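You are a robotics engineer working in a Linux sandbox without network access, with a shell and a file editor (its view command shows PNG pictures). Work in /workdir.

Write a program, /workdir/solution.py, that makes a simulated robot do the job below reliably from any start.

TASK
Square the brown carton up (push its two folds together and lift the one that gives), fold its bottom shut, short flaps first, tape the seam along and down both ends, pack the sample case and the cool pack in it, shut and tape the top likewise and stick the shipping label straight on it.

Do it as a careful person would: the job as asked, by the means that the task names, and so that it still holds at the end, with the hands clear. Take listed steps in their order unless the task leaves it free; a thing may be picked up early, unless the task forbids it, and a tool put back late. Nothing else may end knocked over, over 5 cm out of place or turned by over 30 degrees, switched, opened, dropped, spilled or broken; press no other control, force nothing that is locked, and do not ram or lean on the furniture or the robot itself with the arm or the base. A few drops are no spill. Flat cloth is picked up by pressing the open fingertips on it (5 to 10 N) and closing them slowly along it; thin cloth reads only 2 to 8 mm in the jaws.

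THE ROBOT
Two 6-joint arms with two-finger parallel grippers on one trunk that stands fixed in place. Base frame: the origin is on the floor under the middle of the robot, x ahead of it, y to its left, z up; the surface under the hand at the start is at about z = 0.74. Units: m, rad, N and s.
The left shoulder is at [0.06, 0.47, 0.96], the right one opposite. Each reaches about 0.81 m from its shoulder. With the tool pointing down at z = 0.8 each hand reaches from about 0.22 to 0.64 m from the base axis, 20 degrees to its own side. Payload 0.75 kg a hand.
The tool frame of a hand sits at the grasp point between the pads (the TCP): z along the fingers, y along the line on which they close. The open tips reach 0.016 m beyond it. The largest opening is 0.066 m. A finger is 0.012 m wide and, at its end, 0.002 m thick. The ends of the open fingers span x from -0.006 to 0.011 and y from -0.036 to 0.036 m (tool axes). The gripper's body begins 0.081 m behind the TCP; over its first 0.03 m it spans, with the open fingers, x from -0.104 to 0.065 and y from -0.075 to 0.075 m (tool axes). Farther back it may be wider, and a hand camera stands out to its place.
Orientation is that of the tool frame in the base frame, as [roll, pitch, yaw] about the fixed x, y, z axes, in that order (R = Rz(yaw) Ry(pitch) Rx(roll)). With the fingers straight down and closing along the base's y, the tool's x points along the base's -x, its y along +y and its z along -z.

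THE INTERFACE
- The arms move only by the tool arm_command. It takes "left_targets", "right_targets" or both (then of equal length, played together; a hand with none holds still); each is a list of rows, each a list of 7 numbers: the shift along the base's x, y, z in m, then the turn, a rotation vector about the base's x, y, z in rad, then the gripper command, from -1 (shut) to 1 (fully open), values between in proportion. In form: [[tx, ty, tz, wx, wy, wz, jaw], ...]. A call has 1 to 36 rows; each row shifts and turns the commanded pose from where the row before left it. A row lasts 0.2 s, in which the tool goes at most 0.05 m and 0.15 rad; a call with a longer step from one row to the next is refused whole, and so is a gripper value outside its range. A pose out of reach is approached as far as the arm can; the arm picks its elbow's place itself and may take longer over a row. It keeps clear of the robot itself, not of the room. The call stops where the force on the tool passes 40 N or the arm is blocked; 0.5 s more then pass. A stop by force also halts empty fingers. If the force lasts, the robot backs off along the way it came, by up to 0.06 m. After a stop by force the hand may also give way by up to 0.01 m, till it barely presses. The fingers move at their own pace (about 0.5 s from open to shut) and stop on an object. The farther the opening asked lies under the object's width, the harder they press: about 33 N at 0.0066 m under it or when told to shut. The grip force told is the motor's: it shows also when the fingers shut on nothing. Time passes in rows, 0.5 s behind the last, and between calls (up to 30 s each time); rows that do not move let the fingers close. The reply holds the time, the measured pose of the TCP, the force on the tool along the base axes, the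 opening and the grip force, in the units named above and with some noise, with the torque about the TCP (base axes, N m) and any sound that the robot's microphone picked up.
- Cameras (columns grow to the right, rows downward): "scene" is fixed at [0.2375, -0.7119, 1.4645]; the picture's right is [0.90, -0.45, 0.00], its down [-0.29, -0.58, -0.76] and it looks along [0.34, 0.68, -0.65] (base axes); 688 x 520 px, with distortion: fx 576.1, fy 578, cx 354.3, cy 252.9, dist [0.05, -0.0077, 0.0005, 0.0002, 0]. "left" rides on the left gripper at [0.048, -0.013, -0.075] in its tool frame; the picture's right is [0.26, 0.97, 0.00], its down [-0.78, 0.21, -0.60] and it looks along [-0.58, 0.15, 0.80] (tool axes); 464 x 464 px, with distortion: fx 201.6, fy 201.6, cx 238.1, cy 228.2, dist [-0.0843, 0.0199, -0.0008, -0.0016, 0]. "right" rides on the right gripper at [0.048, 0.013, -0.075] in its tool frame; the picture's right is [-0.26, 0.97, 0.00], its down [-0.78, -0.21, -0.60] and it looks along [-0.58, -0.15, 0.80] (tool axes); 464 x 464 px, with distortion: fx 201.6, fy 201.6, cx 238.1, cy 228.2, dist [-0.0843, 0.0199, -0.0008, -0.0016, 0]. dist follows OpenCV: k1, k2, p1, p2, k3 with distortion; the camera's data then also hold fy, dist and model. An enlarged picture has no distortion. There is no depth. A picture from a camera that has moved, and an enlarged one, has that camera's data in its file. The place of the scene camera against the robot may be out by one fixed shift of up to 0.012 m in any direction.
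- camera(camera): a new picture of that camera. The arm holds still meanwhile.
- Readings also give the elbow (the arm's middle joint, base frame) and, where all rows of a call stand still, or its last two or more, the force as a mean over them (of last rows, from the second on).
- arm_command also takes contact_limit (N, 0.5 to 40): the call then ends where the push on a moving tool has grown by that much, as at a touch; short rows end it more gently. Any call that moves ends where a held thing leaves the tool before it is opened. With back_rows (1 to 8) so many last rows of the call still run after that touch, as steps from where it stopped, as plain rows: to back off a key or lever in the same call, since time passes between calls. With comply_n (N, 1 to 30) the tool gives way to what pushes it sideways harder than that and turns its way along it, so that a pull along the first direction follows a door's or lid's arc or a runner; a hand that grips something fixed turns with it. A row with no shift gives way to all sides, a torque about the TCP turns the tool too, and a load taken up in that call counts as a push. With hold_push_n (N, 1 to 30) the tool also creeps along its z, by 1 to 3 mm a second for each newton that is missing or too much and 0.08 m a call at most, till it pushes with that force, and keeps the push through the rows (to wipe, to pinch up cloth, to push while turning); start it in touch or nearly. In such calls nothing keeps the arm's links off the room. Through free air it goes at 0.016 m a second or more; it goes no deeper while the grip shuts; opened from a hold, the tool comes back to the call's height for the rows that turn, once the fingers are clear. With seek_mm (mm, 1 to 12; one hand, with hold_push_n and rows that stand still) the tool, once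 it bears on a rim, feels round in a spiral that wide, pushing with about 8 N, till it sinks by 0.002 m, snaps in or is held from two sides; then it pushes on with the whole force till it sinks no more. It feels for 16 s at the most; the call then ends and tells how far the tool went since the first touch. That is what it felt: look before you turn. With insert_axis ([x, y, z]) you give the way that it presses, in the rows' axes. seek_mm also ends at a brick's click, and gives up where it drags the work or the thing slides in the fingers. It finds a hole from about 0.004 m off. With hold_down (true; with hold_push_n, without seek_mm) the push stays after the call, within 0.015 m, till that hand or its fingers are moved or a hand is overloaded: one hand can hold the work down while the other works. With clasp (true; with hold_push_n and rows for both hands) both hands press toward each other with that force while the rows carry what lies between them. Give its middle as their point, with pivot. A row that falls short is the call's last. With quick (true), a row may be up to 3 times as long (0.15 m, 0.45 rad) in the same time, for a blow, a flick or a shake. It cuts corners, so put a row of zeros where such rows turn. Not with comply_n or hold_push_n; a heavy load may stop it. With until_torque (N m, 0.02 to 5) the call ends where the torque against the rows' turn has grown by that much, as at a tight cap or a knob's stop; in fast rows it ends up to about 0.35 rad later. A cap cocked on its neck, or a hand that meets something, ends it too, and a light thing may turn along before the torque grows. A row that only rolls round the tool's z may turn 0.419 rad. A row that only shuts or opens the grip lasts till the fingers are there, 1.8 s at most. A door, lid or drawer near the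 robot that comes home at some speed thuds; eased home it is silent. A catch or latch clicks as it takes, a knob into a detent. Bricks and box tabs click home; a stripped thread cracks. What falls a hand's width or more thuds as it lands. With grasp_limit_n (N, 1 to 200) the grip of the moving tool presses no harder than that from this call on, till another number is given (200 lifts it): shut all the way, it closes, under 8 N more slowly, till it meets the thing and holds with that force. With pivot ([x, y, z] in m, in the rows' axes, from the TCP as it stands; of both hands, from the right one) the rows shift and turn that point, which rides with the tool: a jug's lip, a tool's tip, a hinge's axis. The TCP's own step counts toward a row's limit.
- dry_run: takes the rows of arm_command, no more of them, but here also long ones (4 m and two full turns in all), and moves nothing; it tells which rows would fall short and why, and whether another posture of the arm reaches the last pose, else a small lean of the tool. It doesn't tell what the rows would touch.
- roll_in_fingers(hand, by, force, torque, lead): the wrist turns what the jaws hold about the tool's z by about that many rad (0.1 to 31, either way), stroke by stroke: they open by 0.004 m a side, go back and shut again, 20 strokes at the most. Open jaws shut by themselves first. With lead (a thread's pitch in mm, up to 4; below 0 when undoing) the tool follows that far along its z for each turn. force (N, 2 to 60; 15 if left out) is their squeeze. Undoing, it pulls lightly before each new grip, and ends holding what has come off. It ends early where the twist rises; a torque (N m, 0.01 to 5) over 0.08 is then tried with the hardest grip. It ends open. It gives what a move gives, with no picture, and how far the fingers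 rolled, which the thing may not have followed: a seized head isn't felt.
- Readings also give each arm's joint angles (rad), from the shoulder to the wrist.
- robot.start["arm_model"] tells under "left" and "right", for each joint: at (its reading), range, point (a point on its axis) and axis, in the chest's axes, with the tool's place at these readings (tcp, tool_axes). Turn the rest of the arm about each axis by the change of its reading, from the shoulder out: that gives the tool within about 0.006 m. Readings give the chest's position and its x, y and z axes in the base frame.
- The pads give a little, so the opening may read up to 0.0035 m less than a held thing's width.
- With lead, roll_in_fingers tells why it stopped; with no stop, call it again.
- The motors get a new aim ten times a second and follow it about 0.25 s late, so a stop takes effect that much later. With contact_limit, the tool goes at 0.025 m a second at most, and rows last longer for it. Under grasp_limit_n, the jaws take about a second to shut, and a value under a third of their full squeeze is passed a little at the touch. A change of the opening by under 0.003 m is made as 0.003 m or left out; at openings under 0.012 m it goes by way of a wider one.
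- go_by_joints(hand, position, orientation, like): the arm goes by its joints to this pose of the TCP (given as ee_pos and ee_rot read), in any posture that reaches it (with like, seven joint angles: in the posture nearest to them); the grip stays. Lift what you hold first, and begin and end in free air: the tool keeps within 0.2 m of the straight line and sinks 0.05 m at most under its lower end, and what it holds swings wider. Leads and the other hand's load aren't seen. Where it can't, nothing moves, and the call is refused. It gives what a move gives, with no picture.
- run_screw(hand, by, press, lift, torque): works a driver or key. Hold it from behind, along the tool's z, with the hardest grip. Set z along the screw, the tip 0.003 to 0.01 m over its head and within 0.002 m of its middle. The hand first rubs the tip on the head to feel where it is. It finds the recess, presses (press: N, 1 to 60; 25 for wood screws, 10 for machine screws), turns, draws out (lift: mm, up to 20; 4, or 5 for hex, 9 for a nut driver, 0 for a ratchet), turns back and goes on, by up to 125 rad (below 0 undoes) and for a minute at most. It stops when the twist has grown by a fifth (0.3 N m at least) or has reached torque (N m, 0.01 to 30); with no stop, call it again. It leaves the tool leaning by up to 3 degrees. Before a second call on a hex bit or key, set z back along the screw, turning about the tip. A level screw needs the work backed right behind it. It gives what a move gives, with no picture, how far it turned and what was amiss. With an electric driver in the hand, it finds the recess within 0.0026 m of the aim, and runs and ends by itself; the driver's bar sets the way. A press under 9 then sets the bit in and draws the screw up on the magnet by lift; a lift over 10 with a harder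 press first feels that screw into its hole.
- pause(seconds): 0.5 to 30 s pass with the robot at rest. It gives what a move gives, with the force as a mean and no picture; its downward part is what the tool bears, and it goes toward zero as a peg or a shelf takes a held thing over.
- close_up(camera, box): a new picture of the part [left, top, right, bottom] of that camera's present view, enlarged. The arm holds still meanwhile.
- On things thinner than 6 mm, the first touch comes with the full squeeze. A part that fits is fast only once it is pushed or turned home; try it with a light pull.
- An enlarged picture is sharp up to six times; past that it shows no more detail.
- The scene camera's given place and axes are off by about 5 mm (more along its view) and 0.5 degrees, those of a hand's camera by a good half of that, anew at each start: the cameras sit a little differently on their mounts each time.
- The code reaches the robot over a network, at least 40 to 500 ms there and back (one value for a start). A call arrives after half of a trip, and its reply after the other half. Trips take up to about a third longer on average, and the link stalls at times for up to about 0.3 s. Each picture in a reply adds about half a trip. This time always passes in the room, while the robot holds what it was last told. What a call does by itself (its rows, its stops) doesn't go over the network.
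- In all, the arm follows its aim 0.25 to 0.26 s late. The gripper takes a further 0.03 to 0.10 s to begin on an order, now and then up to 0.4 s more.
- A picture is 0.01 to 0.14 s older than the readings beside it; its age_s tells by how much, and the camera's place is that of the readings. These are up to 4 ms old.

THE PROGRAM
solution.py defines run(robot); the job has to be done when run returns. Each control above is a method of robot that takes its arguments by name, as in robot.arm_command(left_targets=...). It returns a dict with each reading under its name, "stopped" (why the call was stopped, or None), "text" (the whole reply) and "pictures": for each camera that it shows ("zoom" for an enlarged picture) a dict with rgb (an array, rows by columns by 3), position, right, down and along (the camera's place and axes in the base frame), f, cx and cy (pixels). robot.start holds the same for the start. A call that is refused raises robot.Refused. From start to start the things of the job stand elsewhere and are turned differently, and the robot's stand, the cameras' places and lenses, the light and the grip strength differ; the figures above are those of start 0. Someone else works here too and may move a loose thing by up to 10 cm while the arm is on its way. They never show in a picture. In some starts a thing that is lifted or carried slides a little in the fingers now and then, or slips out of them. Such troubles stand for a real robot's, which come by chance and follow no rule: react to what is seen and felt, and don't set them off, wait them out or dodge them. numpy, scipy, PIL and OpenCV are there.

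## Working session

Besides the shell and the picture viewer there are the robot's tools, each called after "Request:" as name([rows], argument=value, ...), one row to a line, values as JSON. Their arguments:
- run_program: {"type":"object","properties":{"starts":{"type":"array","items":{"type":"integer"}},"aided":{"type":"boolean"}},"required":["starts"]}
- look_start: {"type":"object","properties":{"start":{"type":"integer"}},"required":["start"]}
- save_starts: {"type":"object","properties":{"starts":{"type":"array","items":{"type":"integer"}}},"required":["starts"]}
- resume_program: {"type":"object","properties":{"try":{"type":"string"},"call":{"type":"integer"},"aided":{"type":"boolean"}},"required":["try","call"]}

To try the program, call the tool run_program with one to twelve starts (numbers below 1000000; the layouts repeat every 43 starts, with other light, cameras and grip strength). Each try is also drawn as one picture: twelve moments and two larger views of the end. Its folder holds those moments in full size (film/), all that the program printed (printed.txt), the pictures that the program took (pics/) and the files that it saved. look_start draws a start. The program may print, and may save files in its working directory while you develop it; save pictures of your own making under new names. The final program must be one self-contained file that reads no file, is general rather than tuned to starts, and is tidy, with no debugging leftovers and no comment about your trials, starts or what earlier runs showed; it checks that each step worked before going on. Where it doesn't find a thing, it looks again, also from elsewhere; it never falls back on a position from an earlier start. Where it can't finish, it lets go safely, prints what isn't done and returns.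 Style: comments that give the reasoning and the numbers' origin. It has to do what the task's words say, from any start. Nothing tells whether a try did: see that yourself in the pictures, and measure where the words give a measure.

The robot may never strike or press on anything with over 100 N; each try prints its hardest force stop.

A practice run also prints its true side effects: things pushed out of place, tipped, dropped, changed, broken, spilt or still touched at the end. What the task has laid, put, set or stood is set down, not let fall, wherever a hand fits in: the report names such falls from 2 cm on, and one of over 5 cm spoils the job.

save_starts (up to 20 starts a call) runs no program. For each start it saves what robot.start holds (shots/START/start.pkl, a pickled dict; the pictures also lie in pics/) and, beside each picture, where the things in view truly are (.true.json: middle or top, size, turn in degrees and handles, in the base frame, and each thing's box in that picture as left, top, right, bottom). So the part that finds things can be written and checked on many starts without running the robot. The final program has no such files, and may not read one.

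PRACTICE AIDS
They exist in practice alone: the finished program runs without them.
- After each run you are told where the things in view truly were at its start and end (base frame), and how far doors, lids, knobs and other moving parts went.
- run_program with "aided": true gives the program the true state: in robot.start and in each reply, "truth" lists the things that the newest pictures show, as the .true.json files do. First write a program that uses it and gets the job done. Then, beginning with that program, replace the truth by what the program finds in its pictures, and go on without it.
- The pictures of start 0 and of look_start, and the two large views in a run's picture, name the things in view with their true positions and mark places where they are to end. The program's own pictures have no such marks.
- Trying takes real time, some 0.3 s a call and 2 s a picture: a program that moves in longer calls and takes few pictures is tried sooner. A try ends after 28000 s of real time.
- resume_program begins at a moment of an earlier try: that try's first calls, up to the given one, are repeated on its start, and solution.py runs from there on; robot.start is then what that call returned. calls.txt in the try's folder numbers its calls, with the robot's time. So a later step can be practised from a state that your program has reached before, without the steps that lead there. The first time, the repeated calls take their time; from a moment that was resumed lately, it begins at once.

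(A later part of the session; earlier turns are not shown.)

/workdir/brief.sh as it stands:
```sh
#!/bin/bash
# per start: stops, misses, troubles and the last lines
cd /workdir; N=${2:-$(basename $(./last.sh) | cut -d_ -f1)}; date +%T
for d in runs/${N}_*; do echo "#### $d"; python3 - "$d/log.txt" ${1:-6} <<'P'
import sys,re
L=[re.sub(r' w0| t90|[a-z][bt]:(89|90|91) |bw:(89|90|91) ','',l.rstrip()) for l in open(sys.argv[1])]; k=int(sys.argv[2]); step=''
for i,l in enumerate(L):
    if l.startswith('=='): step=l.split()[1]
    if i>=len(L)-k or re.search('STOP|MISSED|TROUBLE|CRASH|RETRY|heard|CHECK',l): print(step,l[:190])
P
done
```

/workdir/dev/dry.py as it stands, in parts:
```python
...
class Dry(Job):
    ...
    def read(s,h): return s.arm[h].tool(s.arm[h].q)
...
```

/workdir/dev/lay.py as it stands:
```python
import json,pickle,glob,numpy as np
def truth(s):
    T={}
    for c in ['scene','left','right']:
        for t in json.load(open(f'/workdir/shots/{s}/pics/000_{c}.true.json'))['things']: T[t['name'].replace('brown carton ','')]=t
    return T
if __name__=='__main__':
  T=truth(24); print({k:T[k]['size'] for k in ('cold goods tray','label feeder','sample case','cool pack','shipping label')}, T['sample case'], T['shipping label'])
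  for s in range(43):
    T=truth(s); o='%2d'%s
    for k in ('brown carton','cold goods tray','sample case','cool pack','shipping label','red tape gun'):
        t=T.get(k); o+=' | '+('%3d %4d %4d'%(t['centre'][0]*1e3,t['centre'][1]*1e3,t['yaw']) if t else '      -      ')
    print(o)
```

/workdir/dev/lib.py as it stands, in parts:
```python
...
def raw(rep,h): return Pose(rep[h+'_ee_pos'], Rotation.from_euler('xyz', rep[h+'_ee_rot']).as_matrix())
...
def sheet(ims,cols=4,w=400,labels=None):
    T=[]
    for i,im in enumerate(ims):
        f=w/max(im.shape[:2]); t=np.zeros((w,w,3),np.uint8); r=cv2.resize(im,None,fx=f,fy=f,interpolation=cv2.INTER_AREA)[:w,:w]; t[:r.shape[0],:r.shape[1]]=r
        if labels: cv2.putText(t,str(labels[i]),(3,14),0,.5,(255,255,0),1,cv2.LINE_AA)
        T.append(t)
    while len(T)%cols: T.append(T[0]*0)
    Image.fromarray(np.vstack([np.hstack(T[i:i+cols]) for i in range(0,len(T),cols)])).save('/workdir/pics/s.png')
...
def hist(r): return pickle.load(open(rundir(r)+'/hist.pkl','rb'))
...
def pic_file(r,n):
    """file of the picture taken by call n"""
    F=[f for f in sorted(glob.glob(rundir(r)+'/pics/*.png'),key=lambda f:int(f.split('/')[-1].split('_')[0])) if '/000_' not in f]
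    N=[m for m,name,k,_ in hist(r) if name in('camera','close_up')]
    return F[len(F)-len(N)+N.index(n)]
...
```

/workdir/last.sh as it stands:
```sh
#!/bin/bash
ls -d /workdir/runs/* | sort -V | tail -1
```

Request:
run_program(starts=[1010,1002,1003,1024,1052], aided=true)

```text
start 1010: the program ran to its end; ended at 709 s after 432 calls; force stops 0; side effects: none; picture: runs/082_start1010/film.png
truly, at the start (base frame, m): brown carton middle [0.368, -0.186, 0.742], turned -82.0 degrees; sample case middle [0.37, 0.033, 0.771], turned -174.0 degrees; brown carton inside top [0.324, -0.192, 0.816], turned -82.0 degrees; cool pack middle [0.358, 0.137, 0.761], turned -174.0 degrees; shipping label middle [0.536, 0.033, 0.815], turned -81.0 degrees; brown carton left wall middle [0.364, -0.154, 0.748], turned to 2.0 degrees (shut 90.0, open 0.0); brown carton left bottom flap middle [0.281, -0.165, 0.748], turned to 0.0 degrees (shut 90.0, open 0.0); brown carton front bottom flap middle [0.282, -0.198, 0.742], turned to 0.0 degrees (shut 90.0, open 0.0); brown carton back wall middle [0.388, -0.33, 0.751], turned to 178.0 degrees (shut 90.0, open 0.0); brown carton left top flap middle [0.447, -0.143, 0.748], turned to 0.0 degrees (shut 90.0, open 0.0); brown carton front top flap middle [0.455, -0.174, 0.742], turned to 0.0 degrees (shut 90.0, open 0.0); brown carton back bottom flap middle [0.301, -0.342, 0.751], turned to 0.0 degrees (shut 90.0, open 0.0); brown carton back top flap middle [0.475, -0.318, 0.751], turned to 0.0 degrees (shut 90.0, open 0.0); cold goods tray middle [0.364, 0.085, 0.748], turned -174.0 degrees; label feeder middle [0.562, 0.037, 0.777], turned -81.0 degrees; red tape gun middle [0.386, -0.575, 0.769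], turned -2.0 degrees
truly, at the end (base frame, m): brown carton middle [0.386, -0.205, 0.849], turned 88.0 degrees; sample case middle [0.372, 0.043, 0.771], turned -171.0 degrees; cool pack middle [0.356, 0.145, 0.761], turned -171.0 degrees; shipping label middle [0.536, 0.033, 0.815], turned -81.0 degrees; brown carton right wall middle [0.389, -0.126, 0.955], turned to 87.3 degrees (shut 90.0, open 0.0); brown carton right bottom flap middle [0.343, -0.124, 0.918], turned to 91.6 degrees (shut 90.0, open 0.0); brown carton front bottom flap middle [0.337, -0.166, 0.847], turned to 90.3 degrees (shut 90.0, open 0.0); brown carton front top flap middle [0.473, -0.208, 0.849], turned to 0.5 degrees (shut 90.0, open 0.0); brown carton right top flap middle [0.472, -0.129, 0.955], turned to 0.0 degrees (shut 90.0, open 0.0); cold goods tray middle [0.364, 0.094, 0.748], turned -171.0 degrees; brown carton back wall middle [0.392, -0.057, 0.848], turned to 92.7 degrees (shut 90.0, open 0.0); brown carton back bottom flap middle [0.34, -0.091, 0.85], turned to 90.3 degrees (shut 90.0, open 0.0); brown carton back top flap middle [0.479, -0.061, 0.848], turned to 0.8 degrees (shut 90.0, open 0.0); red tape gun middle [0.376, -0.575, 0.769], turned 0.0 degrees; label feeder middle [0.562, 0.037, 0.777], turned -81.0 degrees; brown carton left top flap middle [0.472, -0.139, 0.743], turned to 1.3 degrees (shut 90.0, open 0.0)
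truly, parts that move: brown carton left wall turns from 90 (shut) to 0 (open) degrees: 2 at the start, 2 to 134.1 on the way, 87.3 at the end; brown carton left bottom flap turns from 90 (shut) to 0 (open) degrees: 0 at the start, 0 to 158.8 on the way, 91.2 at the end; brown carton front bottom flap turns from 90 (shut) to 0 (open) degrees: 0 at the start, -5.1 to 90.4 on the way, 90.3 at the end; brown carton back wall turns from 90 (shut) to 0 (open) degrees: 178 at the start, 45.9 to 178 on the way, 92.7 at the end; brown carton left top flap turns from 90 (shut) to 0 (open) degrees: 0 at the start, -1.4 to 3.7 on the way, 1.3 at the end; brown carton front top flap turns from 90 (shut) to 0 (open) degrees: 0 at the start, -1.2 to 2.7 on the way, 0.5 at the end; brown carton back bottom flap turns from 90 (shut) to 0 (open) degrees: 0 at the start, -7.8 to 90.4 on the way, 90.3 at the end; brown carton back top flap turns from 90 (shut) to 0 (open) degrees: 0 at the start, -0.7 to 2.3 on the way, 0.8 at the end

start 1002: the program ran to its end; ended at 694 s after 429 calls; force stops 0; side effects: none; picture: runs/082_start1002/film.png
truly, at the start (base frame, m): sample case middle [0.423, 0.128, 0.771], turned -176.0 degrees; brown carton inside top [0.426, -0.148, 0.816], turned -130.0 degrees; cool pack middle [0.415, 0.232, 0.761], turned -176.0 degrees; shipping label middle [0.601, 0.103, 0.815], turned -74.0 degrees; brown carton back bottom flap middle [0.299, -0.231, 0.751], turned to 0.0 degrees (shut 90.0, open 0.0); brown carton back wall middle [0.366, -0.288, 0.751], turned to 178.0 degrees (shut 90.0, open 0.0); brown carton front bottom flap middle [0.393, -0.121, 0.742], turned to 0.0 degrees (shut 90.0, open 0.0); brown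 carton left bottom flap middle [0.417, -0.098, 0.748], turned to 0.0 degrees (shut 90.0, open 0.0); cold goods tray middle [0.419, 0.18, 0.748], turned -176.0 degrees; brown carton left wall middle [0.481, -0.152, 0.748], turned to 2.0 degrees (shut 90.0, open 0.0); brown carton back top flap middle [0.433, -0.344, 0.751], turned to 0.0 degrees (shut 90.0, open 0.0); brown carton front top flap middle [0.527, -0.234, 0.742], turned to 0.0 degrees (shut 90.0, open 0.0); brown carton left top flap middle [0.545, -0.207, 0.748], turned to 0.0 degrees (shut 90.0, open 0.0); label feeder middle [0.626, 0.111, 0.777], turned -74.0 degrees; red tape gun middle [0.439, -0.53, 0.769], turned -22.0 degrees
truly, at the end (base frame, m): brown carton middle [0.382, -0.199, 0.864], turned -3.0 degrees; sample case middle [0.423, 0.128, 0.771], turned -176.0 degrees; brown carton inside top [0.386, -0.125, 0.909], turned -3.0 degrees; cool pack middle [0.415, 0.232, 0.761], turned -176.0 degrees; shipping label middle [0.601, 0.103, 0.815], turned -74.0 degrees; brown carton front bottom flap middle [0.384, -0.162, 0.914], turned to 90.6 degrees (shut 90.0, open 0.0); brown carton left bottom flap middle [0.316, -0.122, 0.908], turned to 94.7 degrees (shut 90.0, open 0.0); brown carton left wall middle [0.279, -0.12, 0.864], turned to 89.8 degrees (shut 90.0, open 0.0); brown carton right bottom flap middle [0.456, -0.128, 0.908], turned to 94.9 degrees (shut 90.0, open 0.0); brown carton back bottom flap middle [0.388, -0.088, 0.914], turned to 90.6 degrees (shut 90.0, open 0.0); brown carton back wall middle [0.39, -0.051, 0.864], turned to 90.2 degrees (shut 90.0, open 0.0); brown carton front top flap middle [0.382, -0.199, 0.776], turned to -0.0 degrees (shut 90.0, open 0.0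); cold goods tray middle [0.419, 0.18, 0.748], turned -176.0 degrees; brown carton right wall middle [0.493, -0.13, 0.864], turned to 89.8 degrees (shut 90.0, open 0.0); brown carton left top flap middle [0.279, -0.12, 0.78], turned to 0.0 degrees (shut 90.0, open 0.0); brown carton back top flap middle [0.39, -0.052, 0.776], turned to 1.8 degrees (shut 90.0, open 0.0)
truly, parts that move: brown carton back bottom flap turns from 90 (shut) to 0 (open) degrees: 0 at the start, 0 to 90.7 on the way, 90.6 at the end; brown carton back wall turns from 90 (shut) to 0 (open) degrees: 178 at the start, 45 to 178 on the way, 90.2 at the end; brown carton front bottom flap turns from 90 (shut) to 0 (open) degrees: 0 at the start, -2 to 90.6 on the way, 90.6 at the end; brown carton left bottom flap turns from 90 (shut) to 0 (open) degrees: 0 at the start, 0 to 153.2 on the way, 94.7 at the end; brown carton left wall turns from 90 (shut) to 0 (open) degrees: 2 at the start, 2 to 135 on the way, 89.8 at the end; brown carton back top flap turns from 90 (shut) to 0 (open) degrees: 0 at the start, 0 to 4.1 on the way, 1.8 at the end; brown carton front top flap turns from 90 (shut) to 0 (open) degrees: 0 at the start, -2 to 1.5 on the way, -0 at the end; brown carton left top flap turns from 90 (shut) to 0 (open) degrees: 0 at the start, 0 to 0 on the way, 0 at the end

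start 1003: the program ran to its end; ended at 234 s after 120 calls; force stops 0; side effects: none; picture: runs/082_start1003/film.png
truly, at the start (base frame, m): brown carton middle [0.384, -0.048, 0.742], turned -53.0 degrees; sample case middle [0.418, 0.208, 0.771], turned -90.0 degrees; brown carton inside top [0.348, -0.074, 0.816], turned -53.0 degrees; cool pack middle [0.314, 0.208, 0.761], turned -90.0 degrees; shipping label middle [0.541, 0.204, 0.815], turned -73.0 degrees; brown carton left bottom flap middle [0.297, -0.071, 0.748], turned to 0.0 degrees (shut 90.0, open 0.0); label feeder middle [0.566, 0.212, 0.777], turned -73.0 degrees; brown carton front bottom flap middle [0.313, -0.1, 0.742], turned to 0.0 degrees (shut 90.0, open 0.0); brown carton left wall middle [0.364, -0.022, 0.748], turned to 2.0 degrees (shut 90.0, open 0.0); cold goods tray middle [0.366, 0.208, 0.748], turned -90.0 degrees; brown carton left top flap middle [0.431, 0.028, 0.748], turned to 0.0 degrees (shut 90.0, open 0.0); brown carton front top flap middle [0.454, 0.004, 0.742], turned to 0.0 degrees (shut 90.0, open 0.0); brown carton back bottom flap middle [0.4, -0.216, 0.751], turned to 0.0 degrees (shut 90.0, open 0.0); brown carton back wall middle [0.47, -0.164, 0.751], turned to 178.0 degrees (shut 90.0, open 0.0); brown carton back top flap middle [0.54, -0.112, 0.751], turned to 0.0 degrees (shut 90.0, open 0.0); teal scrub top middle [0.734, 0.479, 0.781], its own corners (two of the hem, then the upper outer ends) [[0.62, 0.485, 0.742], [0.751, 0.504, 0.741], [0.634, 0.378, 0.746], [0.663, 0.548, 0.741]], the middle of its top edge [0.867, 0.452, 0.743], 13% lying open
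truly, at the end (base frame, m): brown carton middle [0.384, -0.048, 0.742], turned -53.0 degrees; sample case middle [0.418, 0.208, 0.771], turned -90.0 degrees; brown carton inside top [0.348, -0.074, 0.816], turned -53.0 degrees; cool pack middle [0.314, 0.208, 0.761], turned -90.0 degrees; shipping label middle [0.541, 0.204, 0.815], turned -73.0 degrees; red tape gun middle [0.377, -0.392, 0.769], turned 0.0 degrees; cold goods tray middle [0.366, 0.208, 0.748], turned -90.0 degrees; brown carton back bottom flap middle [0.399, -0.216, 0.751], turned to 0.0 degrees (shut 90.0, open 0.0); brown carton left top flap middle [0.431, 0.028, 0.748], turned to 0.0 degrees (shut 90.0, open 0.0); brown carton left wall middle [0.364, -0.021, 0.748], turned to 2.0 degrees (shut 90.0, open 0.0); brown carton front top flap middle [0.454, 0.004, 0.742], turned to 0.0 degrees (shut 90.0, open 0.0); label feeder middle [0.566, 0.212, 0.777], turned -73.0 degrees; brown carton left bottom flap middle [0.297, -0.071, 0.748], turned to 0.0 degrees (shut 90.0, open 0.0); brown carton back wall middle [0.47, -0.164, 0.751], turned to 178.0 degrees (shut 90.0, open 0.0); brown carton front bottom flap middle [0.313, -0.1, 0.742], turned to 0.0 degrees (shut 90.0, open 0.0); brown carton back top flap middle [0.54, -0.112, 0.751], turned to 0.0 degrees (shut 90.0, open 0.0)
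truly, parts that move: brown carton left bottom flap turns from 90 (shut) to 0 (open) degrees: 0 at the start, 0 to 0 on the way, 0 at the end; brown carton front bottom flap turns from 90 (shut) to 0 (open) degrees: 0 at the start, 0 to 0 on the way, 0 at the end; brown carton left wall turns from 90 (shut) to 0 (open) degrees: 2 at the start, 2 to 2 on the way, 2 at the end; brown carton left top flap turns from 90 (shut) to 0 (open) degrees: 0 at the start, 0 to 0 on the way, 0 at the end; brown carton front top flap turns from 90 (shut) to 0 (open) degrees: 0 at the start, 0 to 0 on the way, 0 at the end; brown carton back bottom flap turns from 90 (shut) to 0 (open) degrees: 0 at the start, 0 to 0 on the way, 0 at the end; brown carton back wall turns from 90 (shut) to 0 (open) degrees: 178 at the start, 178 to 178 on the way, 178 at the end; brown carton back top flap turns from 90 (shut) to 0 (open) degrees: 0 at the start, 0 to 0 on the way, 0 at the end

start 1024: the program ran to its end; ended at 831 s after 544 calls; force stops 1, the hardest at 42 N; side effects: none; picture: runs/082_start1024/film.png
truly, at the start (base frame, m): brown carton middle [0.37, 0.021, 0.742], turned -102.0 degrees; sample case middle [0.416, 0.245, 0.771], turned -96.0 degrees; brown carton inside top [0.326, 0.03, 0.816], turned -102.0 degrees; cool pack middle [0.313, 0.256, 0.761], turned -96.0 degrees; shipping label middle [0.553, 0.141, 0.815], turned -96.0 degrees; brown carton back wall middle [0.341, -0.121, 0.751], turned to 178.0 degrees (shut 90.0, open 0.0); brown carton back bottom flap middle [0.255, -0.103, 0.751], turned to 0.0 degrees (shut 90.0, open 0.0); brown carton back top flap middle [0.426, -0.138, 0.751], turned to 0.0 degrees (shut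 90.0, open 0.0); brown carton left wall middle [0.376, 0.053, 0.748], turned to 2.0 degrees (shut 90.0, open 0.0); brown carton front bottom flap middle [0.284, 0.039, 0.742], turned to 0.0 degrees (shut 90.0, open 0.0); brown carton front top flap middle [0.456, 0.004, 0.742], turned to 0.0 degrees (shut 90.0, open 0.0); brown carton left bottom flap middle [0.294, 0.07, 0.748], turned to 0.0 degrees (shut 90.0, open 0.0); brown carton left top flap middle [0.458, 0.036, 0.748], turned to 0.0 degrees (shut 90.0, open 0.0); cold goods tray middle [0.364, 0.251, 0.748], turned -96.0 degrees; label feeder middle [0.579, 0.138, 0.777], turned -96.0 degrees; red tape gun middle [0.408, -0.411, 0.769], turned 9.0 degrees
truly, at the end (base frame, m): brown carton middle [0.385, -0.207, 0.864], turned -3.0 degrees; sample case middle [0.416, 0.245, 0.771], turned -96.0 degrees; brown carton inside top [0.389, -0.133, 0.909], turned -3.0 degrees; cool pack middle [0.313, 0.256, 0.761], turned -96.0 degrees; shipping label middle [0.553, 0.141, 0.815], turned -96.0 degrees; brown carton front bottom flap middle [0.387, -0.17, 0.914], turned to 90.3 degrees (shut 90.0, open 0.0); brown carton left bottom flap middle [0.322, -0.131, 0.908], turned to 93.6 degrees (shut 90.0, open 0.0); brown carton left wall middle [0.285, -0.128, 0.864], turned to 87.4 degrees (shut 90.0, open 0.0); brown carton right bottom flap middle [0.462, -0.135, 0.909], turned to 92.7 degrees (shut 90.0, open 0.0); brown carton back bottom flap middle [0.397, -0.096, 0.914], turned to 90.4 degrees (shut 90.0, open 0.0); brown carton back wall middle [0.399, -0.059, 0.864], turned to 92.6 degrees (shut 90.0, open 0.0); brown carton front top flap middle [0.385, -0.207, 0.776], turned to -0.1 degrees (shut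 90.0, open 0.0); cold goods tray middle [0.364, 0.251, 0.748], turned -96.0 degrees; brown carton right wall middle [0.499, -0.138, 0.864], turned to 87.4 degrees (shut 90.0, open 0.0); brown carton left top flap middle [0.285, -0.128, 0.78], turned to -0.0 degrees (shut 90.0, open 0.0); brown carton back top flap middle [0.399, -0.06, 0.776], turned to 2.0 degrees (shut 90.0, open 0.0)
truly, parts that move: brown carton back wall turns from 90 (shut) to 0 (open) degrees: 178 at the start, 45 to 178 on the way, 92.6 at the end; brown carton back bottom flap turns from 90 (shut) to 0 (open) degrees: 0 at the start, 0 to 90.4 on the way, 90.4 at the end; brown carton back top flap turns from 90 (shut) to 0 (open) degrees: 0 at the start, -0.3 to 3.3 on the way, 2 at the end; brown carton left wall turns from 90 (shut) to 0 (open) degrees: 2 at the start, 2 to 135 on the way, 87.4 at the end; brown carton front bottom flap turns from 90 (shut) to 0 (open) degrees: 0 at the start, -1.9 to 90.4 on the way, 90.3 at the end; brown carton front top flap turns from 90 (shut) to 0 (open) degrees: 0 at the start, -0.9 to 1.5 on the way, -0.1 at the end; brown carton left bottom flap turns from 90 (shut) to 0 (open) degrees: 0 at the start, 0 to 154.3 on the way, 93.6 at the end; brown carton left top flap turns from 90 (shut) to 0 (open) degrees: 0 at the start, 0 to 0 on the way, -0 at the end

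start 1052: the program ran to its end; ended at 1366 s after 821 calls; force stops 0; side effects: none; picture: runs/082_start1052/film.png
truly, at the start (base frame, m): brown carton middle [0.348, -0.099, 0.742], turned -60.0 degrees; sample case middle [0.307, 0.144, 0.771], turned 92.0 degrees; brown carton inside top [0.31, -0.121, 0.816], turned -60.0 degrees; cool pack middle [0.41, 0.148, 0.761], turned 92.0 degrees; shipping label middle [0.591, 0.142, 0.815], turned -92.0 degrees; cold goods tray middle [0.358, 0.146, 0.748], turned 92.0 degrees; brown carton left bottom flap middle [0.259, -0.112, 0.748], turned to 0.0 degrees (shut 90.0, open 0.0); brown carton front bottom flap middle [0.272, -0.142, 0.742], turned to 0.0 degrees (shut 90.0, open 0.0); brown carton left wall middle [0.332, -0.071, 0.748], turned to 2.0 degrees (shut 90.0, open 0.0); brown carton back bottom flap middle [0.344, -0.268, 0.751], turned to 0.0 degrees (shut 90.0, open 0.0); brown carton back wall middle [0.42, -0.225, 0.751], turned to 178.0 degrees (shut 90.0, open 0.0); brown carton left top flap middle [0.405, -0.03, 0.748], turned to 0.0 degrees (shut 90.0, open 0.0); brown carton front top flap middle [0.425, -0.056, 0.742], turned to 0.0 degrees (shut 90.0, open 0.0); brown carton back top flap middle [0.496, -0.182, 0.751], turned to 0.0 degrees (shut 90.0, open 0.0); label feeder middle [0.616, 0.141, 0.777], turned -92.0 degrees; red tape gun middle [0.408, -0.437, 0.769], turned 7.0 degrees
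truly, at the end (base frame, m): brown carton middle [0.384, -0.217, 0.792], turned 177.0 degrees; shipping label middle [0.385, -0.124, 0.845], turned -94.0 degrees; brown carton front top flap middle [0.386, -0.18, 0.843], turned to 90.2 degrees (shut 90.0, open 0.0); brown carton right top flap middle [0.316, -0.137, 0.839], turned to 90.0 degrees (shut 90.0, open 0.0); red tape gun middle [0.393, -0.428, 0.769], turned 24.0 degrees; cold goods tray middle [0.358, 0.146, 0.748], turned 92.0 degrees; brown carton left top flap middle [0.455, -0.149, 0.839], turned to 90.0 degrees (shut 90.0, open 0.0); brown carton back top flap middle [0.384, -0.106, 0.843], turned to 90.3 degrees (shut 90.0, open 0.0); brown carton right wall middle [0.279, -0.137, 0.792], turned to 87.3 degrees (shut 90.0, open 0.0); brown carton back wall middle [0.387, -0.069, 0.792], turned to 92.7 degrees (shut 90.0, open 0.0); brown carton right bottom flap middle [0.316, -0.137, 0.745], turned to 89.7 degrees (shut 90.0, open 0.0); brown carton left wall middle [0.492, -0.149, 0.792], turned to 87.3 degrees (shut 90.0, open 0.0); label feeder middle [0.617, 0.141, 0.777], turned -92.0 degrees
truly, parts that move: brown carton left bottom flap turns from 90 (shut) to 0 (open) degrees: 0 at the start, 0 to 154.1 on the way, 89.7 at the end; brown carton front bottom flap turns from 90 (shut) to 0 (open) degrees: 0 at the start, -2 to 90.5 on the way, 90 at the end; brown carton left wall turns from 90 (shut) to 0 (open) degrees: 2 at the start, 2 to 135 on the way, 87.3 at the end; brown carton back bottom flap turns from 90 (shut) to 0 (open) degrees: 0 at the start, 0 to 90.5 on the way, 90 at the end; brown carton back wall turns from 90 (shut) to 0 (open) degrees: 178 at the start, 45 to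 178 on the way, 92.7 at the end; brown carton left top flap turns from 90 (shut) to 0 (open) degrees: 0 at the start, 0 to 147.4 on the way, 90 at the end; brown carton front top flap turns from 90 (shut) to 0 (open) degrees: 0 at the start, -73.6 to 90.4 on the way, 90.2 at the end; brown carton back top flap turns from 90 (shut) to 0 (open) degrees: 0 at the start, -79.5 to 90.4 on the way, 90.3 at the end
```

```bash
cd /workdir; sed -i "s/'STOP|MISSED|TROUBLE|CRASH|RETRY|heard|CHECK'/'STOP|MISSED|TROUBLE|CRASH|RETRY|heard|CHECK|Could|MOVED|JUMP|WALL'/" brief.sh; ./brief.sh 1 | cut -c1-150 | head -90
```

```text
13:16:54
#### runs/082_start1002
5   [228] WALL 5.2 tw20 sh[0 0 4]
5   [269] WALL 0.4 tw-30 sh[-12 3 -1]
5 Could not tape the bottom: the tape has not been pressed on the end walls.
5   RETRY 275 [0.12 0.12 0.11 0.25]
5   [277] heard: snap
5   [315] WALL 5.0 tw16 sh[1 1 2]
5 Could not tape the bottom: the roller is not on the carton.
5   RETRY 319 [ 0.25  0.12  0.13 -0.25]
5   [356] WALL 5.2 tw16 sh[2 -1 -1]
5 Could not tape the bottom: the roller is not on the carton.
5   RETRY 362 [ 0.25  0.12  0.13 -0.24]
5   [398] WALL 5.1 tw14 sh[1 -2 1]
5 Could not tape the bottom: the roller is not on the carton.
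5   RETRY 404 [ 0.25  0.13  0.14 -0.24]
5 TROUBLE 426 gave up [0.25 0.25 0.25 0.25 0.13 0.25]
5   [426]  |l[309 174 1042] e[0 0 6] F[1 -1 0] w66 |r[308 -353 1036] e[0 0 0] F[1 0 -3] w66 C[382 -199 864] y-3 bt:1 lb:94 rb:94
#### runs/082_start1003
1   [48] MISSED carton slr 0.16/58 0.12/37 0.11/34 0.11/33
1   [55] MISSED carton lrs 0.12/54 0.07/31 0.09/39 0.08/36
1   [55] MISSED carton l 0.05/10 0.08/14 0.14/20 0.51/58
1   [55] MISSED carton r 0.19/24 0.32/46 0.32/46 0.28/45
1   [62] MISSED carton lrs 0.19/83 0.35/147 0.20/85 0.08/36
1   [62] MISSED carton l 0.09/16 0.14/24 0.28/37 0.33/47
1   [62] MISSED carton r 0.31/40 0.42/64 0.06/7 0.07/8
1   [66] MISSED carton rs 0.25/62 0.17/43 0.22/57 0.21/53
1   [66] MISSED carton r 0.07/9 0.46/73 0.53/79 0.43/50
1   [73] MISSED carton lrs 0.17/83 0.16/73 0.05/23 0.08/30
1   [73] MISSED carton l 0.03/6 0.10/12 0.11/12 0.50/55
1   [73] MISSED carton r 0.19/32 0.29/48 0.64/93 0.64/95
1   JUMP carton [-7 39]
2 Could not turn it bottom up: the left hand has no room to get at the carton.
2   RETRY 77 [-1.21 -0.28 -1.28 -0.  ]
2   [87] MISSED carton slrlr 0.27/169 0.27/163 0.28/167 0.26/153
2   JUMP carton [50 -95]
2   JUMP carton [-37 21]
2   [87] MISSED carton slrlr 0.25/151 0.24/142 0.24/140 0.24/144
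2 Could not turn it bottom up: there is no room to turn the carton.
2   RETRY 87 [0.25 0.25 0.25 0.25]
2   [97] MISSED carton slrlr 0.23/125 0.26/159 0.25/158 0.05/27
2 Could not turn it bottom up: there is no room to turn the carton.
2   RETRY 97 [0.25 0.25 0.25 0.25]
2   [107] MISSED carton slrlr 0.25/138 0.23/147 0.27/170 0.06/33
2 Could not turn it bottom up: there is no room to turn the carton.
2   RETRY 107 [0.25 0.25 0.25 0.25]
2   [117] MISSED carton slrlr 0.24/133 0.25/160 0.24/152 0.06/35
2 TROUBLE 117 gave up [0.03 0.   0.25 0.25 0.25 0.25]
2   [117]  |l[306 174 1036] e[-1 0 0] F[2 -3 1] w66 |r[308 -353 1035] e[0 0 0] F[2 2 -3] w66 C[384 -48 742] y-53 t0 bw:2
#### runs/082_start1010
2   STOP 101 right hand out of reach, approached as far as the arm can: row 2 (row 2: the arm would meet the robot's body; short by 0.02 m and 0.0 rad
2 Could not turn it bottom up: right hand out of reach, approached as far as the arm can: row 2 (row 2: the arm would meet the robot's body; short by 
2   RETRY 101 [0.06 0.21 0.07 0.2 ]
2   [119] MISSED carton slrlr 0.24/106 0.22/98 0.29/123 0.24/92
2   [119] MISSED carton slrlr 0.28/139 0.20/105 0.19/98 0.26/133
3   STOP 186 stopped in row 5 (right hand): the held thing left the tool; the commanded pose is now the measured one
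3 Could not fold the bottom's short flaps: stopped in row 5 (right hand): the held thing left the tool; the commanded pose is now the measured one.
3   RETRY 186 [0.25 0.25 0.25 0.25]
3   [200] MISSED carton slrlr 0.66/350 0.66/352 0.66/352 0.66/352
3   [200] MISSED carton slrlr 0.54/230 0.52/238 0.54/228 0.54/230
5   [314] WALL 4.9 tw12 sh[0 0 5]
5   [351] WALL 5.0 tw-15 sh[-3 0 0]
5   [353] heard: snap
7   [379] MISSED carton slr 0.68/205 0.66/198 0.67/201 0.66/198
8 Could not stand it upright: the left hand has no room to get at the carton.
8   RETRY 389 [ 0.25  0.25  0.04 -0.  ]
8 Could not stand it upright: the left hand has no room to get at the carton.
8   RETRY 399 [ 0.25  0.25  0.04 -0.01]
8 Could not stand it upright: the left hand has no room to get at the carton.
8   RETRY 409 [ 0.25  0.25  0.04 -0.03]
8 Could not stand it upright: the left hand has no room to get at the carton.
8   RETRY 419 [ 0.25  0.25  0.04 -0.03]
8 TROUBLE 429 gave up [-0.6  -0.6   0.25  0.25  0.25  0.25]
8   [429]  |l[307 176 1035] e[-1 1 -1] F[3 -3 0] w66 |r[307 -353 1035] e[0 0 0] F[-3 0 -3] w66 C[386 -205 849] y88 t93 bw:87 lt:1 rb:91
#### runs/082_start1024
1   STOP 64 stopped in row 10 (right hand): the force on the tool passed its limit at 42 N (the readings are from after the stop); the commanded pose 
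1 Could not square the carton up: stopped in row 10 (right hand): the force on the tool passed its limit at 42 N (the readings are from after the stop
1   RETRY 64 [0.11 0.21 0.11 0.21]
1   [78] MISSED carton slrlr 0.63/328 0.68/357 0.68/356 0.68/357
1   [78] MISSED carton slrlr 0.19/98 0.13/63 0.26/122 0.26/122
1   STOP 99 stopped in row 7 (left hand): the arm was blocked (hand on something outside); the commanded pose is now the measured one
1 Could not square the carton up: stopped in row 7 (left hand): the arm was blocked (hand on something outside); the commanded pose is now the measure
1   RETRY 99 [0.11 0.11 0.18 0.12]
1   [113] MISSED carton slrlr 0.39/186 0.31/159 0.41/194 0.41/194
5   [304] WALL 5.0 tw10 sh[0 -1 2]
5   [339] WALL 5.0 tw-12 sh[0 -1 -1]
5   [341] heard: snap
6   STOP 346 stopped in row 18 (right hand): the held thing left the tool; the commanded pose is now the measured one
6   [346] heard: thud
6 Could not put the tape gun back: stopped in row 18 (right hand): the held thing left the tool; the commanded pose is now the measured one.
```

```bash
cd /workdir; ./brief.sh 1 | cut -c1-150 | tail -n +91 | grep -v "MISSED tape" | head -50; grep -h "^==" runs/082_start1052/log.txt | sed 's/== //; s/ [a-z].*(call/ /; s/, real//' | tr '\n' ' '
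```

```text
6   RETRY 346 [0.25 0.25 0.25 0.25]
6   MOVED tape gun [-194 285]
6   MOVED tape gun [-194 285]
6   MOVED tape gun [-194 285]
6   MOVED tape gun [-194 285]
6   MOVED tape gun [-194 285]
6   MOVED tape gun [-194 285]
6   MOVED tape gun [-194 285]
6   MOVED tape gun [-194 285]
6   MOVED tape gun [-194 285]
6   MOVED tape gun [-194 285]
6   MOVED tape gun [-194 285]
6   MOVED tape gun [-194 285]
6   MOVED tape gun [-194 285]
6   MOVED tape gun [-194 285]
6   MOVED tape gun [305 127]
6   MOVED tape gun [305 127]
6   MOVED tape gun [305 127]
6   MOVED tape gun [305 127]
6 Could not put the tape gun back: the tape gun is not to be found.
6   RETRY 397 [-0.6  -0.6   0.25  0.25]
6   MOVED tape gun [305 127]
6   MOVED tape gun [305 127]
6   MOVED tape gun [305 127]
6   MOVED tape gun [305 127]
6   MOVED tape gun [305 127]
6   MOVED tape gun [305 127]
6   MOVED tape gun [305 127]
6   MOVED tape gun [305 127]
6   MOVED tape gun [305 127]
6   MOVED tape gun [305 127]
6   MOVED tape gun [305 127]
6   MOVED tape gun [305 127]
6   MOVED tape gun [305 127]
6   MOVED tape gun [305 127]
6   MOVED tape gun [305 127]
6   MOVED tape gun [305 127]
6   MOVED tape gun [305 127]
6   MOVED tape gun [305 127]
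6 Could not put the tape gun back: the tape gun is not to be found.
6   RETRY 445 [-0.6  -0.6   0.25  0.25]
6   MOVED tape gun [305 127]
6   MOVED tape gun [305 127]
6   MOVED tape gun [305 127]
6   MOVED tape gun [305 127]
6   MOVED tape gun [305 127]
6   MOVED tape gun [305 127]
6   MOVED tape gun [305 127]
6   MOVED tape gun [305 127]
6   MOVED tape gun [305 127]
0  0, t 0 0) 1  19, t 42 50) 2  72, t 131 153) 3  97, t 181 195) 4  122, t 226 232) 5  167, t 306 309) 6  335, t 570 652) 7  347, t 588 672) 8  372, t 637 718) 9  400, t 692 776) 10  434, t 749 833) 11  528, t 889 944) 12  587, t 961 1007) 13  689, t 1117 1172) 14  772, t 1252 1323) 15  784, t 1272 1341) 16  808, t 1330 1395) 17 ALL DONE (call 811, t 1344 1402) 
```

```bash
cd /workdir; head -12 runs/082_start1003/log.txt | cut -c1-170; echo; sed -n '/^== 5/,/RETRY/p' runs/082_start1002/log.txt | cut -c1-110 | grep -v "|l" | tail -n +8 | sed 's/  \[/[/; s/ mv est/ /' | head -62
```

```text
== 0 find the things (call 0, t 0, real 0)
  [5] saw carton s 1.00/133 [388 -43] -53 [2 0 0 0 0] e[4 5] -0.4 | bw:2 
  [19] saw carton slrlllrrr 0.99/1134 [383 -46] -53 [2 0 0 0 0] e[-1 2] -0.4 | bw:2 
  [19] saw cool pack slrlllrrr 0.95/113 [312 211] -90 e[-2 3 0] -0.3
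  [19] saw sample case slrlllrrr 0.96/110 [416 209] -90 e[-2 1 1] -0.4
  [19] saw tape gun slrlllrrr 0.96/226 [376 -393] 0 e[-1 -1 0] 0.2
  [19] saw shipping label slrlllrrr 0.69/162 [537 205] 17 e[-4 1 0] 0.1
== 1 square the carton up (call 19, t 35, real 43)
  [24] saw carton slr 0.99/336 [382 -47] -53 [2 0 0 0 0] e[-2 1] -0.5 | bw:2 
  approach {'l': (16, 11), 'r': (0, 14)}
  [30] saw carton slr 0.94/262 [382 -47] -54 [2 0 0 0 0] e[-2 1] -0.5 | bw:2 
  [48] MISSED carton slr 0.16/58 0.12/37 0.11/34 0.11/33 

[192] mv |r[399 -535 803] e[2 -1 2] F[-1 0 2] w50 C[383 -202 864] y-3 t90 bb:53 bw:89 fb:53 ft:1 lb:92 rb:93
[193] mv |r[399 -535 793] e[2 0 2] F[1 0 2] w50 C[383 -202 864] y-3 t90 bb:53 bw:89 fb:53 ft:1 lb:92 rb:93 
[194] mv |r[397 -534 782] e[1 0 1] F[1 0 1] w50 C[383 -202 864] y-3 t90 bb:53 bw:89 fb:53 ft:1 lb:92 rb:93 
[195] mv |r[398 -534 773] e[2 0 2] F[1 0 2] w50 C[383 -202 864] y-3 t90 bb:53 bw:89 fb:53 ft:1 lb:92 rb:93 
[196] mv |r[396 -536 762] e[0 -1 1] F[-1 0 2] w50 C[383 -202 864] y-3 t90 bb:53 bw:89 fb:53 ft:1 lb:92 rb:93
[197] mv |r[396 -536 762] e[0 -1 1] F[0 0 1] w50 C[383 -202 864] y-3 t90 bb:53 bw:89 fb:53 ft:1 lb:92 rb:93 
[198] mv |r[396 -536 761] e[0 -1 0] F[2 -1 5] w22 C[383 -202 864] y-3 t90 bb:53 bw:89 fb:53 ft:1 lb:92 rb:93
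[199] [185 -520 -158] s58 true[186 -512 -161] s58 T0.01 w22 
[200] [183 -520 -59] s57 true[184 -510 -62] s57 T0.30 w22 
[201] held 0.85/71 d[-5 0 2] [1 2 0] est[189 -514 -64] s57 true[184 -510 -62] s57 T0.30 w22
[204] saw carton sl 0.88/238 [389 -133] -3 [90 86 86 51 52] e[3 -5 -1] -0.1 | bb:53 bw:89 fb:53 ft:1 lb:92 r
  approach {'l': (0, 12)}
[209] saw carton sl 0.95/197 [389 -131] -3 [89 90 90 90 90] e[2 -6 -1] -0.1 | bb:90 bt:2 bw:89 fb:90 lb:92 r
[212] [143 -1 -60] s-10 true[138 -1 -58] s-10 T0.04 w22 
[213] held 0.93/100 d[0 -1 0] [0 0 0] est[141 -2 -59] s-10 true[138 -1 -58] s-10 T0.04 w22
[214] [132 -2 -53] s-10 true[131 -2 -52] s-10 T-0.02 w22 
[215] [130 0 -55] s-9 true[131 -1 -53] s-9 T0.02 w22 
[216] [128 1 -62] s-11 true[127 0 -61] s-11 T0.06 w22 
[217] [119 1 -60] s-10 true[119 0 -58] s-10 T-0.28 w22 
[218] [114 0 -57] s-12 true[122 0 -59] s-9 T-0.54 w22 
[219] [107 -1 -52] s-14 true[121 2 -57] s-9 T-0.56 w23 
[220] [100 -1 -46] s-16 true[121 1 -56] s-8 T-0.58 w23 
[221] [94 -2 -45] s-19 true[122 1 -58] s-10 T-0.67 w24 
[222] [87 -3 -40] s-22 true[119 0 -58] s-10 T-0.69 w24 
[223] [82 -4 -35] s-24 true[121 2 -58] s-10 T-0.73 w25 
[224] [75 -4 -31] s-26 true[121 2 -58] s-10 T-0.88 w26 
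[225] [73 -3 -12] s-27 true[122 2 -41] s-10 T-0.74 w26 rip
[226] [71 -3 -10] s-27 true[122 2 -41] s-10 T-0.89 w26 
[227] [71 -1 3] s-28 true[120 3 -28] s-10 T-0.85 w26 rip
[228] [70 1 19] s-27 true[120 4 -12] s-10 T-0.89 w26 rip
[228] WALL 5.2 tw20 sh[0 0 4]
[229] [121 0 16] s-5 true[122 11 9] s-4 T0.11 w22 
[230] held 0.83/88 d[-9 -1 2] [0 3 -1] est[124 12 5] s-4 true[122 11 9] s-4 T0.11 w22
[231] [91 -1 14] s-0 true[90 1 18] s-0 T0.07 w22 
[232] [91 0 17] s-0 true[90 1 21] s-1 T0.04 w22 
[233] [93 1 20] s0 true[92 2 23] s0 T0.06 w22 
[234] [99 -2 10] s4 true[95 0 13] s3 T0.23 w22 rip
[235] [99 -3 9] s4 true[96 0 12] s4 T0.20 w22 
[236] [99 -3 9] s5 true[96 -3 13] s4 T0.16 w22 
[237] [75 -7 9] s6 true[70 -5 13] s5 T0.01 w22 rip
[238] held 0.75/88 d[-1 0 -1] [0 1 2] est[70 -5 9] s5 true[70 -5 13] s5 T0.01 w22
[239] [56 -5 8] s6 true[57 -5 13] s7 T-0.10 w22 
[240] [17 -6 8] s6 true[18 -5 13] s7 T-0.05 w22 rip
[241] [-18 -7 8] s7 true[-16 -8 13] s7 T-0.08 w22 rip
[248] [-55 -6 8] s6 true[-56 -7 13] s6 T-0.06 w22 rip
[249] [-82 -6 7] s6 true[-81 -7 13] s7 T-0.05 w22 rip
[250] [-101 0 18] s3 true[-99 -1 23] s4 T0.13 w22 
[251] [-132 0 13] s54 true[-136 0 18] s55 T0.33 w22 
[252] held 0.89/66 d[-5 1 2] [0 3 0] est[-128 11 11] s54 true[-136 1 18] s55 T0.33 w22
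[253] [-128 -1 -9] s55 true[-137 -10 -2] s56 T0.27 w22 
[254] [-130 0 -14] s55 true[-140 -10 -8] s55 T0.31 w22 
[255] [-114 -2 -13] s56 true[-122 -12 -6] s56 T0.34 w22 
[256] [-111 -4 -10] s57 true[-120 -13 -4] s57 T0.44 w22 
[257] [-102 -6 5] s61 true[-113 -16 9] s60 T0.31 w22 
[258] [-99 -2 13] s64 true[-111 -14 16] s63 T0.31 w22 
[259] [-95 -5 17] s66 true[-108 -14 19] s65 T0.30 w22 
[260] [-91 -6 25] s69 true[-103 -15 27] s68 T0.30 w22 
[261] [-88 -5 33] s71 true[-99 -16 34] s71 T0.38 w22 
[262] [-81 -4 43] s74 true[-92 -15 43] s74 T0.36 w22 
[263] [-76 -6 52] s77 true[-88 -16 53] s77 T0.30 w22 
[264] [-73 -6 60] s80 true[-85 -17 60] s79 T0.34 w22 
[265] [-71 -6 70] s83 true[-83 -18 70] s82 T0.30 w22 
```

```bash
cd /workdir; cat > /tmp/a.py <<'E'
exec(open('/workdir/dev/lib.py').read())
r='082_start1002'
ims=[np.array(Image.open(pic_file(r,n)).convert('RGB')) for n in (213,238,252)]
sheet(ims,3,464)
E
python3 /tmp/a.py
```

```text
(no output)
```

View /workdir/pics/s.png

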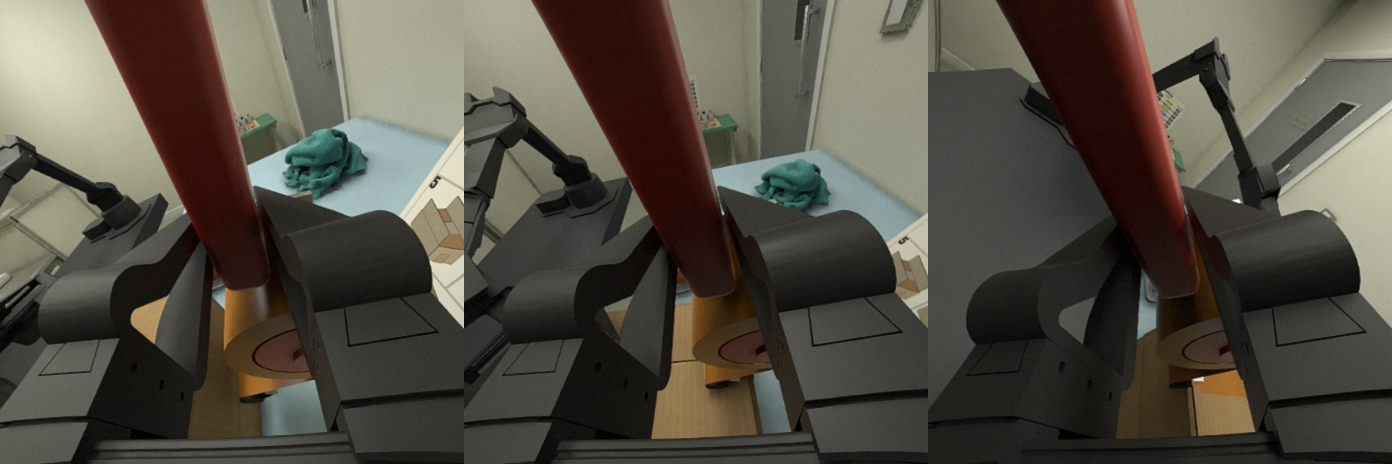

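```bash
cd /workdir; ./brief.sh 1 082 | cut -c1-130 | sed -n '/start1052/,$p' | grep -v "MISSED" | head -40; cat > /tmp/a.py <<'E'
exec(open('/workdir/dev/lib.py').read())
r='082_start1052'
N=[n for n,name,k,_ in hist(r) if name=='close_up']; print(N)
C=[n for n,name,k,_ in hist(r) if name=='camera'][-4:]
ims=[np.array(Image.open(pic_file(r,n)).convert('RGB')) for n in [N[0],N[1],N[2],N[-2]]+C]
sheet(ims,4,400)
E
python3 /tmp/a.py
```

```text
#### runs/082_start1052
5   [209] WALL 5.3 tw16 sh[-1 0 1]
5   [251] WALL 0.4 tw-30 sh[-12 2 -5]
5 Could not tape the bottom: the tape has not been pressed on the end walls.
5   RETRY 257 [0.17 0.17 0.15 0.25]
5   [259] heard: snap
5   [296] WALL 4.5 tw14 sh[-1 0 -5]
5   [329] WALL 5.2 tw-12 sh[-2 2 0]
5   [331] heard: snap
10   STOP 483 stopped in row 3 (right hand): the held thing left the tool; the commanded pose is now the measured one
10 Could not pack the cool pack: stopped in row 3 (right hand): the held thing left the tool; the commanded pose is now the measur
10   RETRY 483 [0.25 0.05 0.05 0.06]
13   [734] WALL 5.1 tw10 sh[1 0 2]
13   [768] WALL 5.0 tw-10 sh[-4 0 -1]
13   [770] heard: snap
17 == 17 ALL DONE (call 811, t 1344, real 1402)
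[347, 372, 400, 587, 689, 784, 811]
```

View /workdir/pics/s.png

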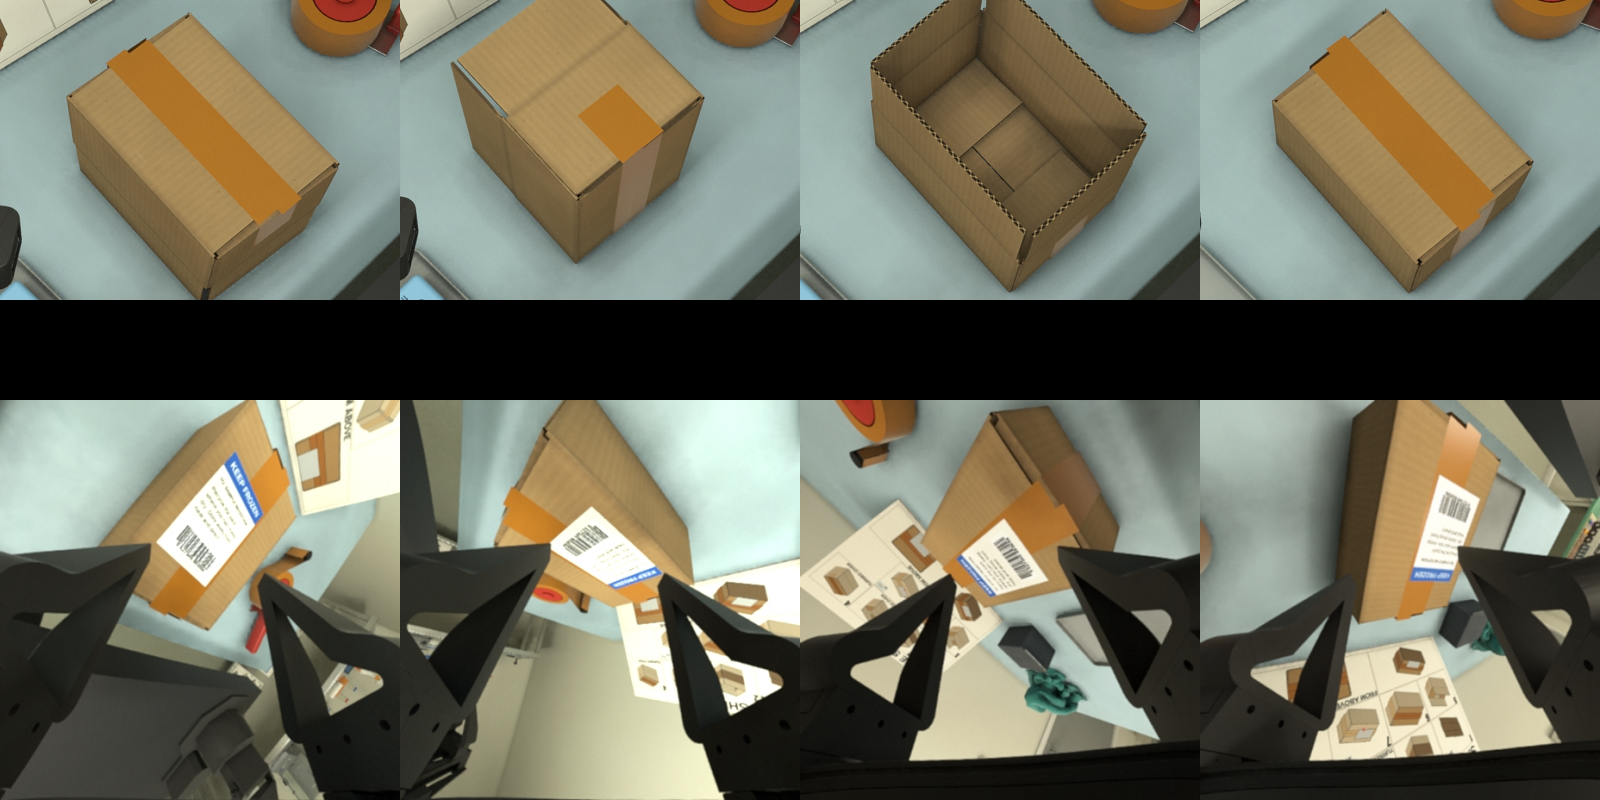

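```bash
cd /workdir; cat > dev/w.py <<'E'
"""w.py RUN first last hand : width, grip force, pose per call"""
exec(open('/workdir/dev/lib.py').read())
r,a,b,h=sys.argv[1],int(sys.argv[2]),int(sys.argv[3]),sys.argv[4]
for n,name,k,rep in hist(r):
    if a<=n<=b and name!='camera':
        rows=k.get(h+'_targets'); T=raw(rep,h)
        print(n,name[:5],'t%.0f'%rep['t'],len(rows) if rows else '-','j%.2f'%rows[-1][6] if rows else '',k.get('grasp_limit_n',''),np.round(T.p*1e3).astype(int),'w%.1f g%.0f'%(1e3*rep[h+'_grip_width'],rep[h+'_gripper_force']),np.round(rep[h+'_contact_force']).astype(int),(rep['stopped'] or '')[:30])
E
python3 dev/w.py 082_start1052 474 484 right; echo; python3 dev/w.py 082_start1010 180 187 right; echo; python3 dev/w.py 082_start1024 340 347 right; grep -A12 "341. heard" runs/082_start1024/log.txt | cut -c1-120
```

```text
475 arm_c t807 2 j1.00  [ 274 -112  799] w65.9 g0 [0 1 2] 
476 arm_c t808 2 j1.00  [ 274 -112  789] w65.9 g0 [1 1 2] 
477 arm_c t809 2 j1.00  [ 274 -112  779] w65.9 g0 [1 1 3] 
478 arm_c t810 2 j1.00  [ 274 -113  769] w65.9 g0 [0 1 2] 
479 arm_c t811 1 j1.00  [ 274 -113  768] w65.9 g0 [1 1 2] 
480 arm_c t812 1 j1.00  [ 273 -114  768] w65.9 g0 [-2 -2  1] 
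481 arm_c t813 1 j1.00  [ 276 -109  772] w65.9 g0 [-2 -2 -1] 
482 arm_c t814 1 j-1.00 20 [ 276 -108  772] w51.7 g20 [ 0  0 -1] 
483 arm_c t817 3 j-1.00  [ 276 -107  812] w28.8 g0 [ 0  0 -3] stopped in row 3 (right hand):

180 arm_c t275 2 j1.00  [ 403 -230  923] w65.2 g0 [ -1 -10   8] 
181 arm_c t276 2 j1.00  [ 402 -228  917] w65.8 g1 [-1 -9  8] 
182 arm_c t277 2 j1.00  [ 397 -221  904] w65.6 g0 [-4 -3  4] 
183 arm_c t278 2 j1.00  [ 398 -223  892] w65.8 g1 [0 1 6] 
184 arm_c t279 1 j1.00  [ 398 -226  885] w65.9 g2 [1 2 6] 
185 arm_c t280 1 j1.00  [ 399 -229  882] w66.0 g1 [1 3 4] 
186 arm_c t283 5 j-0.12 14 [ 398 -231  880] w27.4 g2 [-1  0  1] stopped in row 5 (right hand):

340 arm_c t510 5 j-1.00  [ 150 -107 1010] w22.4 g33 [-4  1 -9] 
341 arm_c t511 2 j-1.00  [ 166 -107 1020] w22.4 g33 [-6  2 -7] 
342 arm_c t512 5 j-1.00  [ 162 -108 1038] w22.2 g33 [ 1  1 -9] 
343 arm_c t515 12 j-1.00  [ 173 -108 1169] w22.0 g33 [ 2  1 -7] 
344 arm_c t518 -   [ 173 -109 1170] w22.0 g33 [ 2  1 -6] 
345 arm_c t521 -   [ 173 -108 1171] w22.0 g33 [ 1  1 -6] 
346 arm_c t526 21 j-1.00  [ 413 -420 1026] w0.0 g24 [ 0  0 -1] stopped in row 18 (right hand)
  [341] heard: snap
  [341] mv est[-96 3 -46] s46 true[-123 -7 -58] s38 T0.92 w22 
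  [342] mv est[-146 2 -51] s31 true[-168 -3 -55] s24 T0.19 w22 
  [343] mv est[-140 2 84] s32 true[-161 1 80] s25 T0.26 w22 
  [344] mv |l[397 -33 969] e[-3 0 3] F[5 -6 -1] w20 C[385 -207 864] y-3 t90 bb:90 bt:2 bw:87 fb:90 lb:93 rb:92 
== 6 put the tape gun back (call 345, t 521, real 583)
  STOP 346 stopped in row 18 (right hand): the held thing left the tool; the commanded pose is now the measured one
  [346] heard: thud
Could not put the tape gun back: stopped in row 18 (right hand): the held thing left the tool; the commanded pose is now
  RETRY 346 [0.25 0.25 0.25 0.25]
  [346]  |l[308 177 1037] e[0 0 0] F[1 0 0] w66 |r[422 -428 1037] e[0 0 0] F[0 0 -1] w0 C[385 -207 864] y-3 t90 bb:90 bt
  [359] saw carton slrlr 0.92/420 [394 -133] -3 [87 90 90 89 90] e[2 0 -1] 0.1 | bb:90 bt:2 bw:87 fb:90 lb:93 rb:92 
  [359] saw carton slrlr 0.92/406 [394 -133] -3 [88 90 89 86 89] e[2 0 -1] 0.1 | bb:90 bt:2 bw:87 fb:90 lb:93 rb:92 
```

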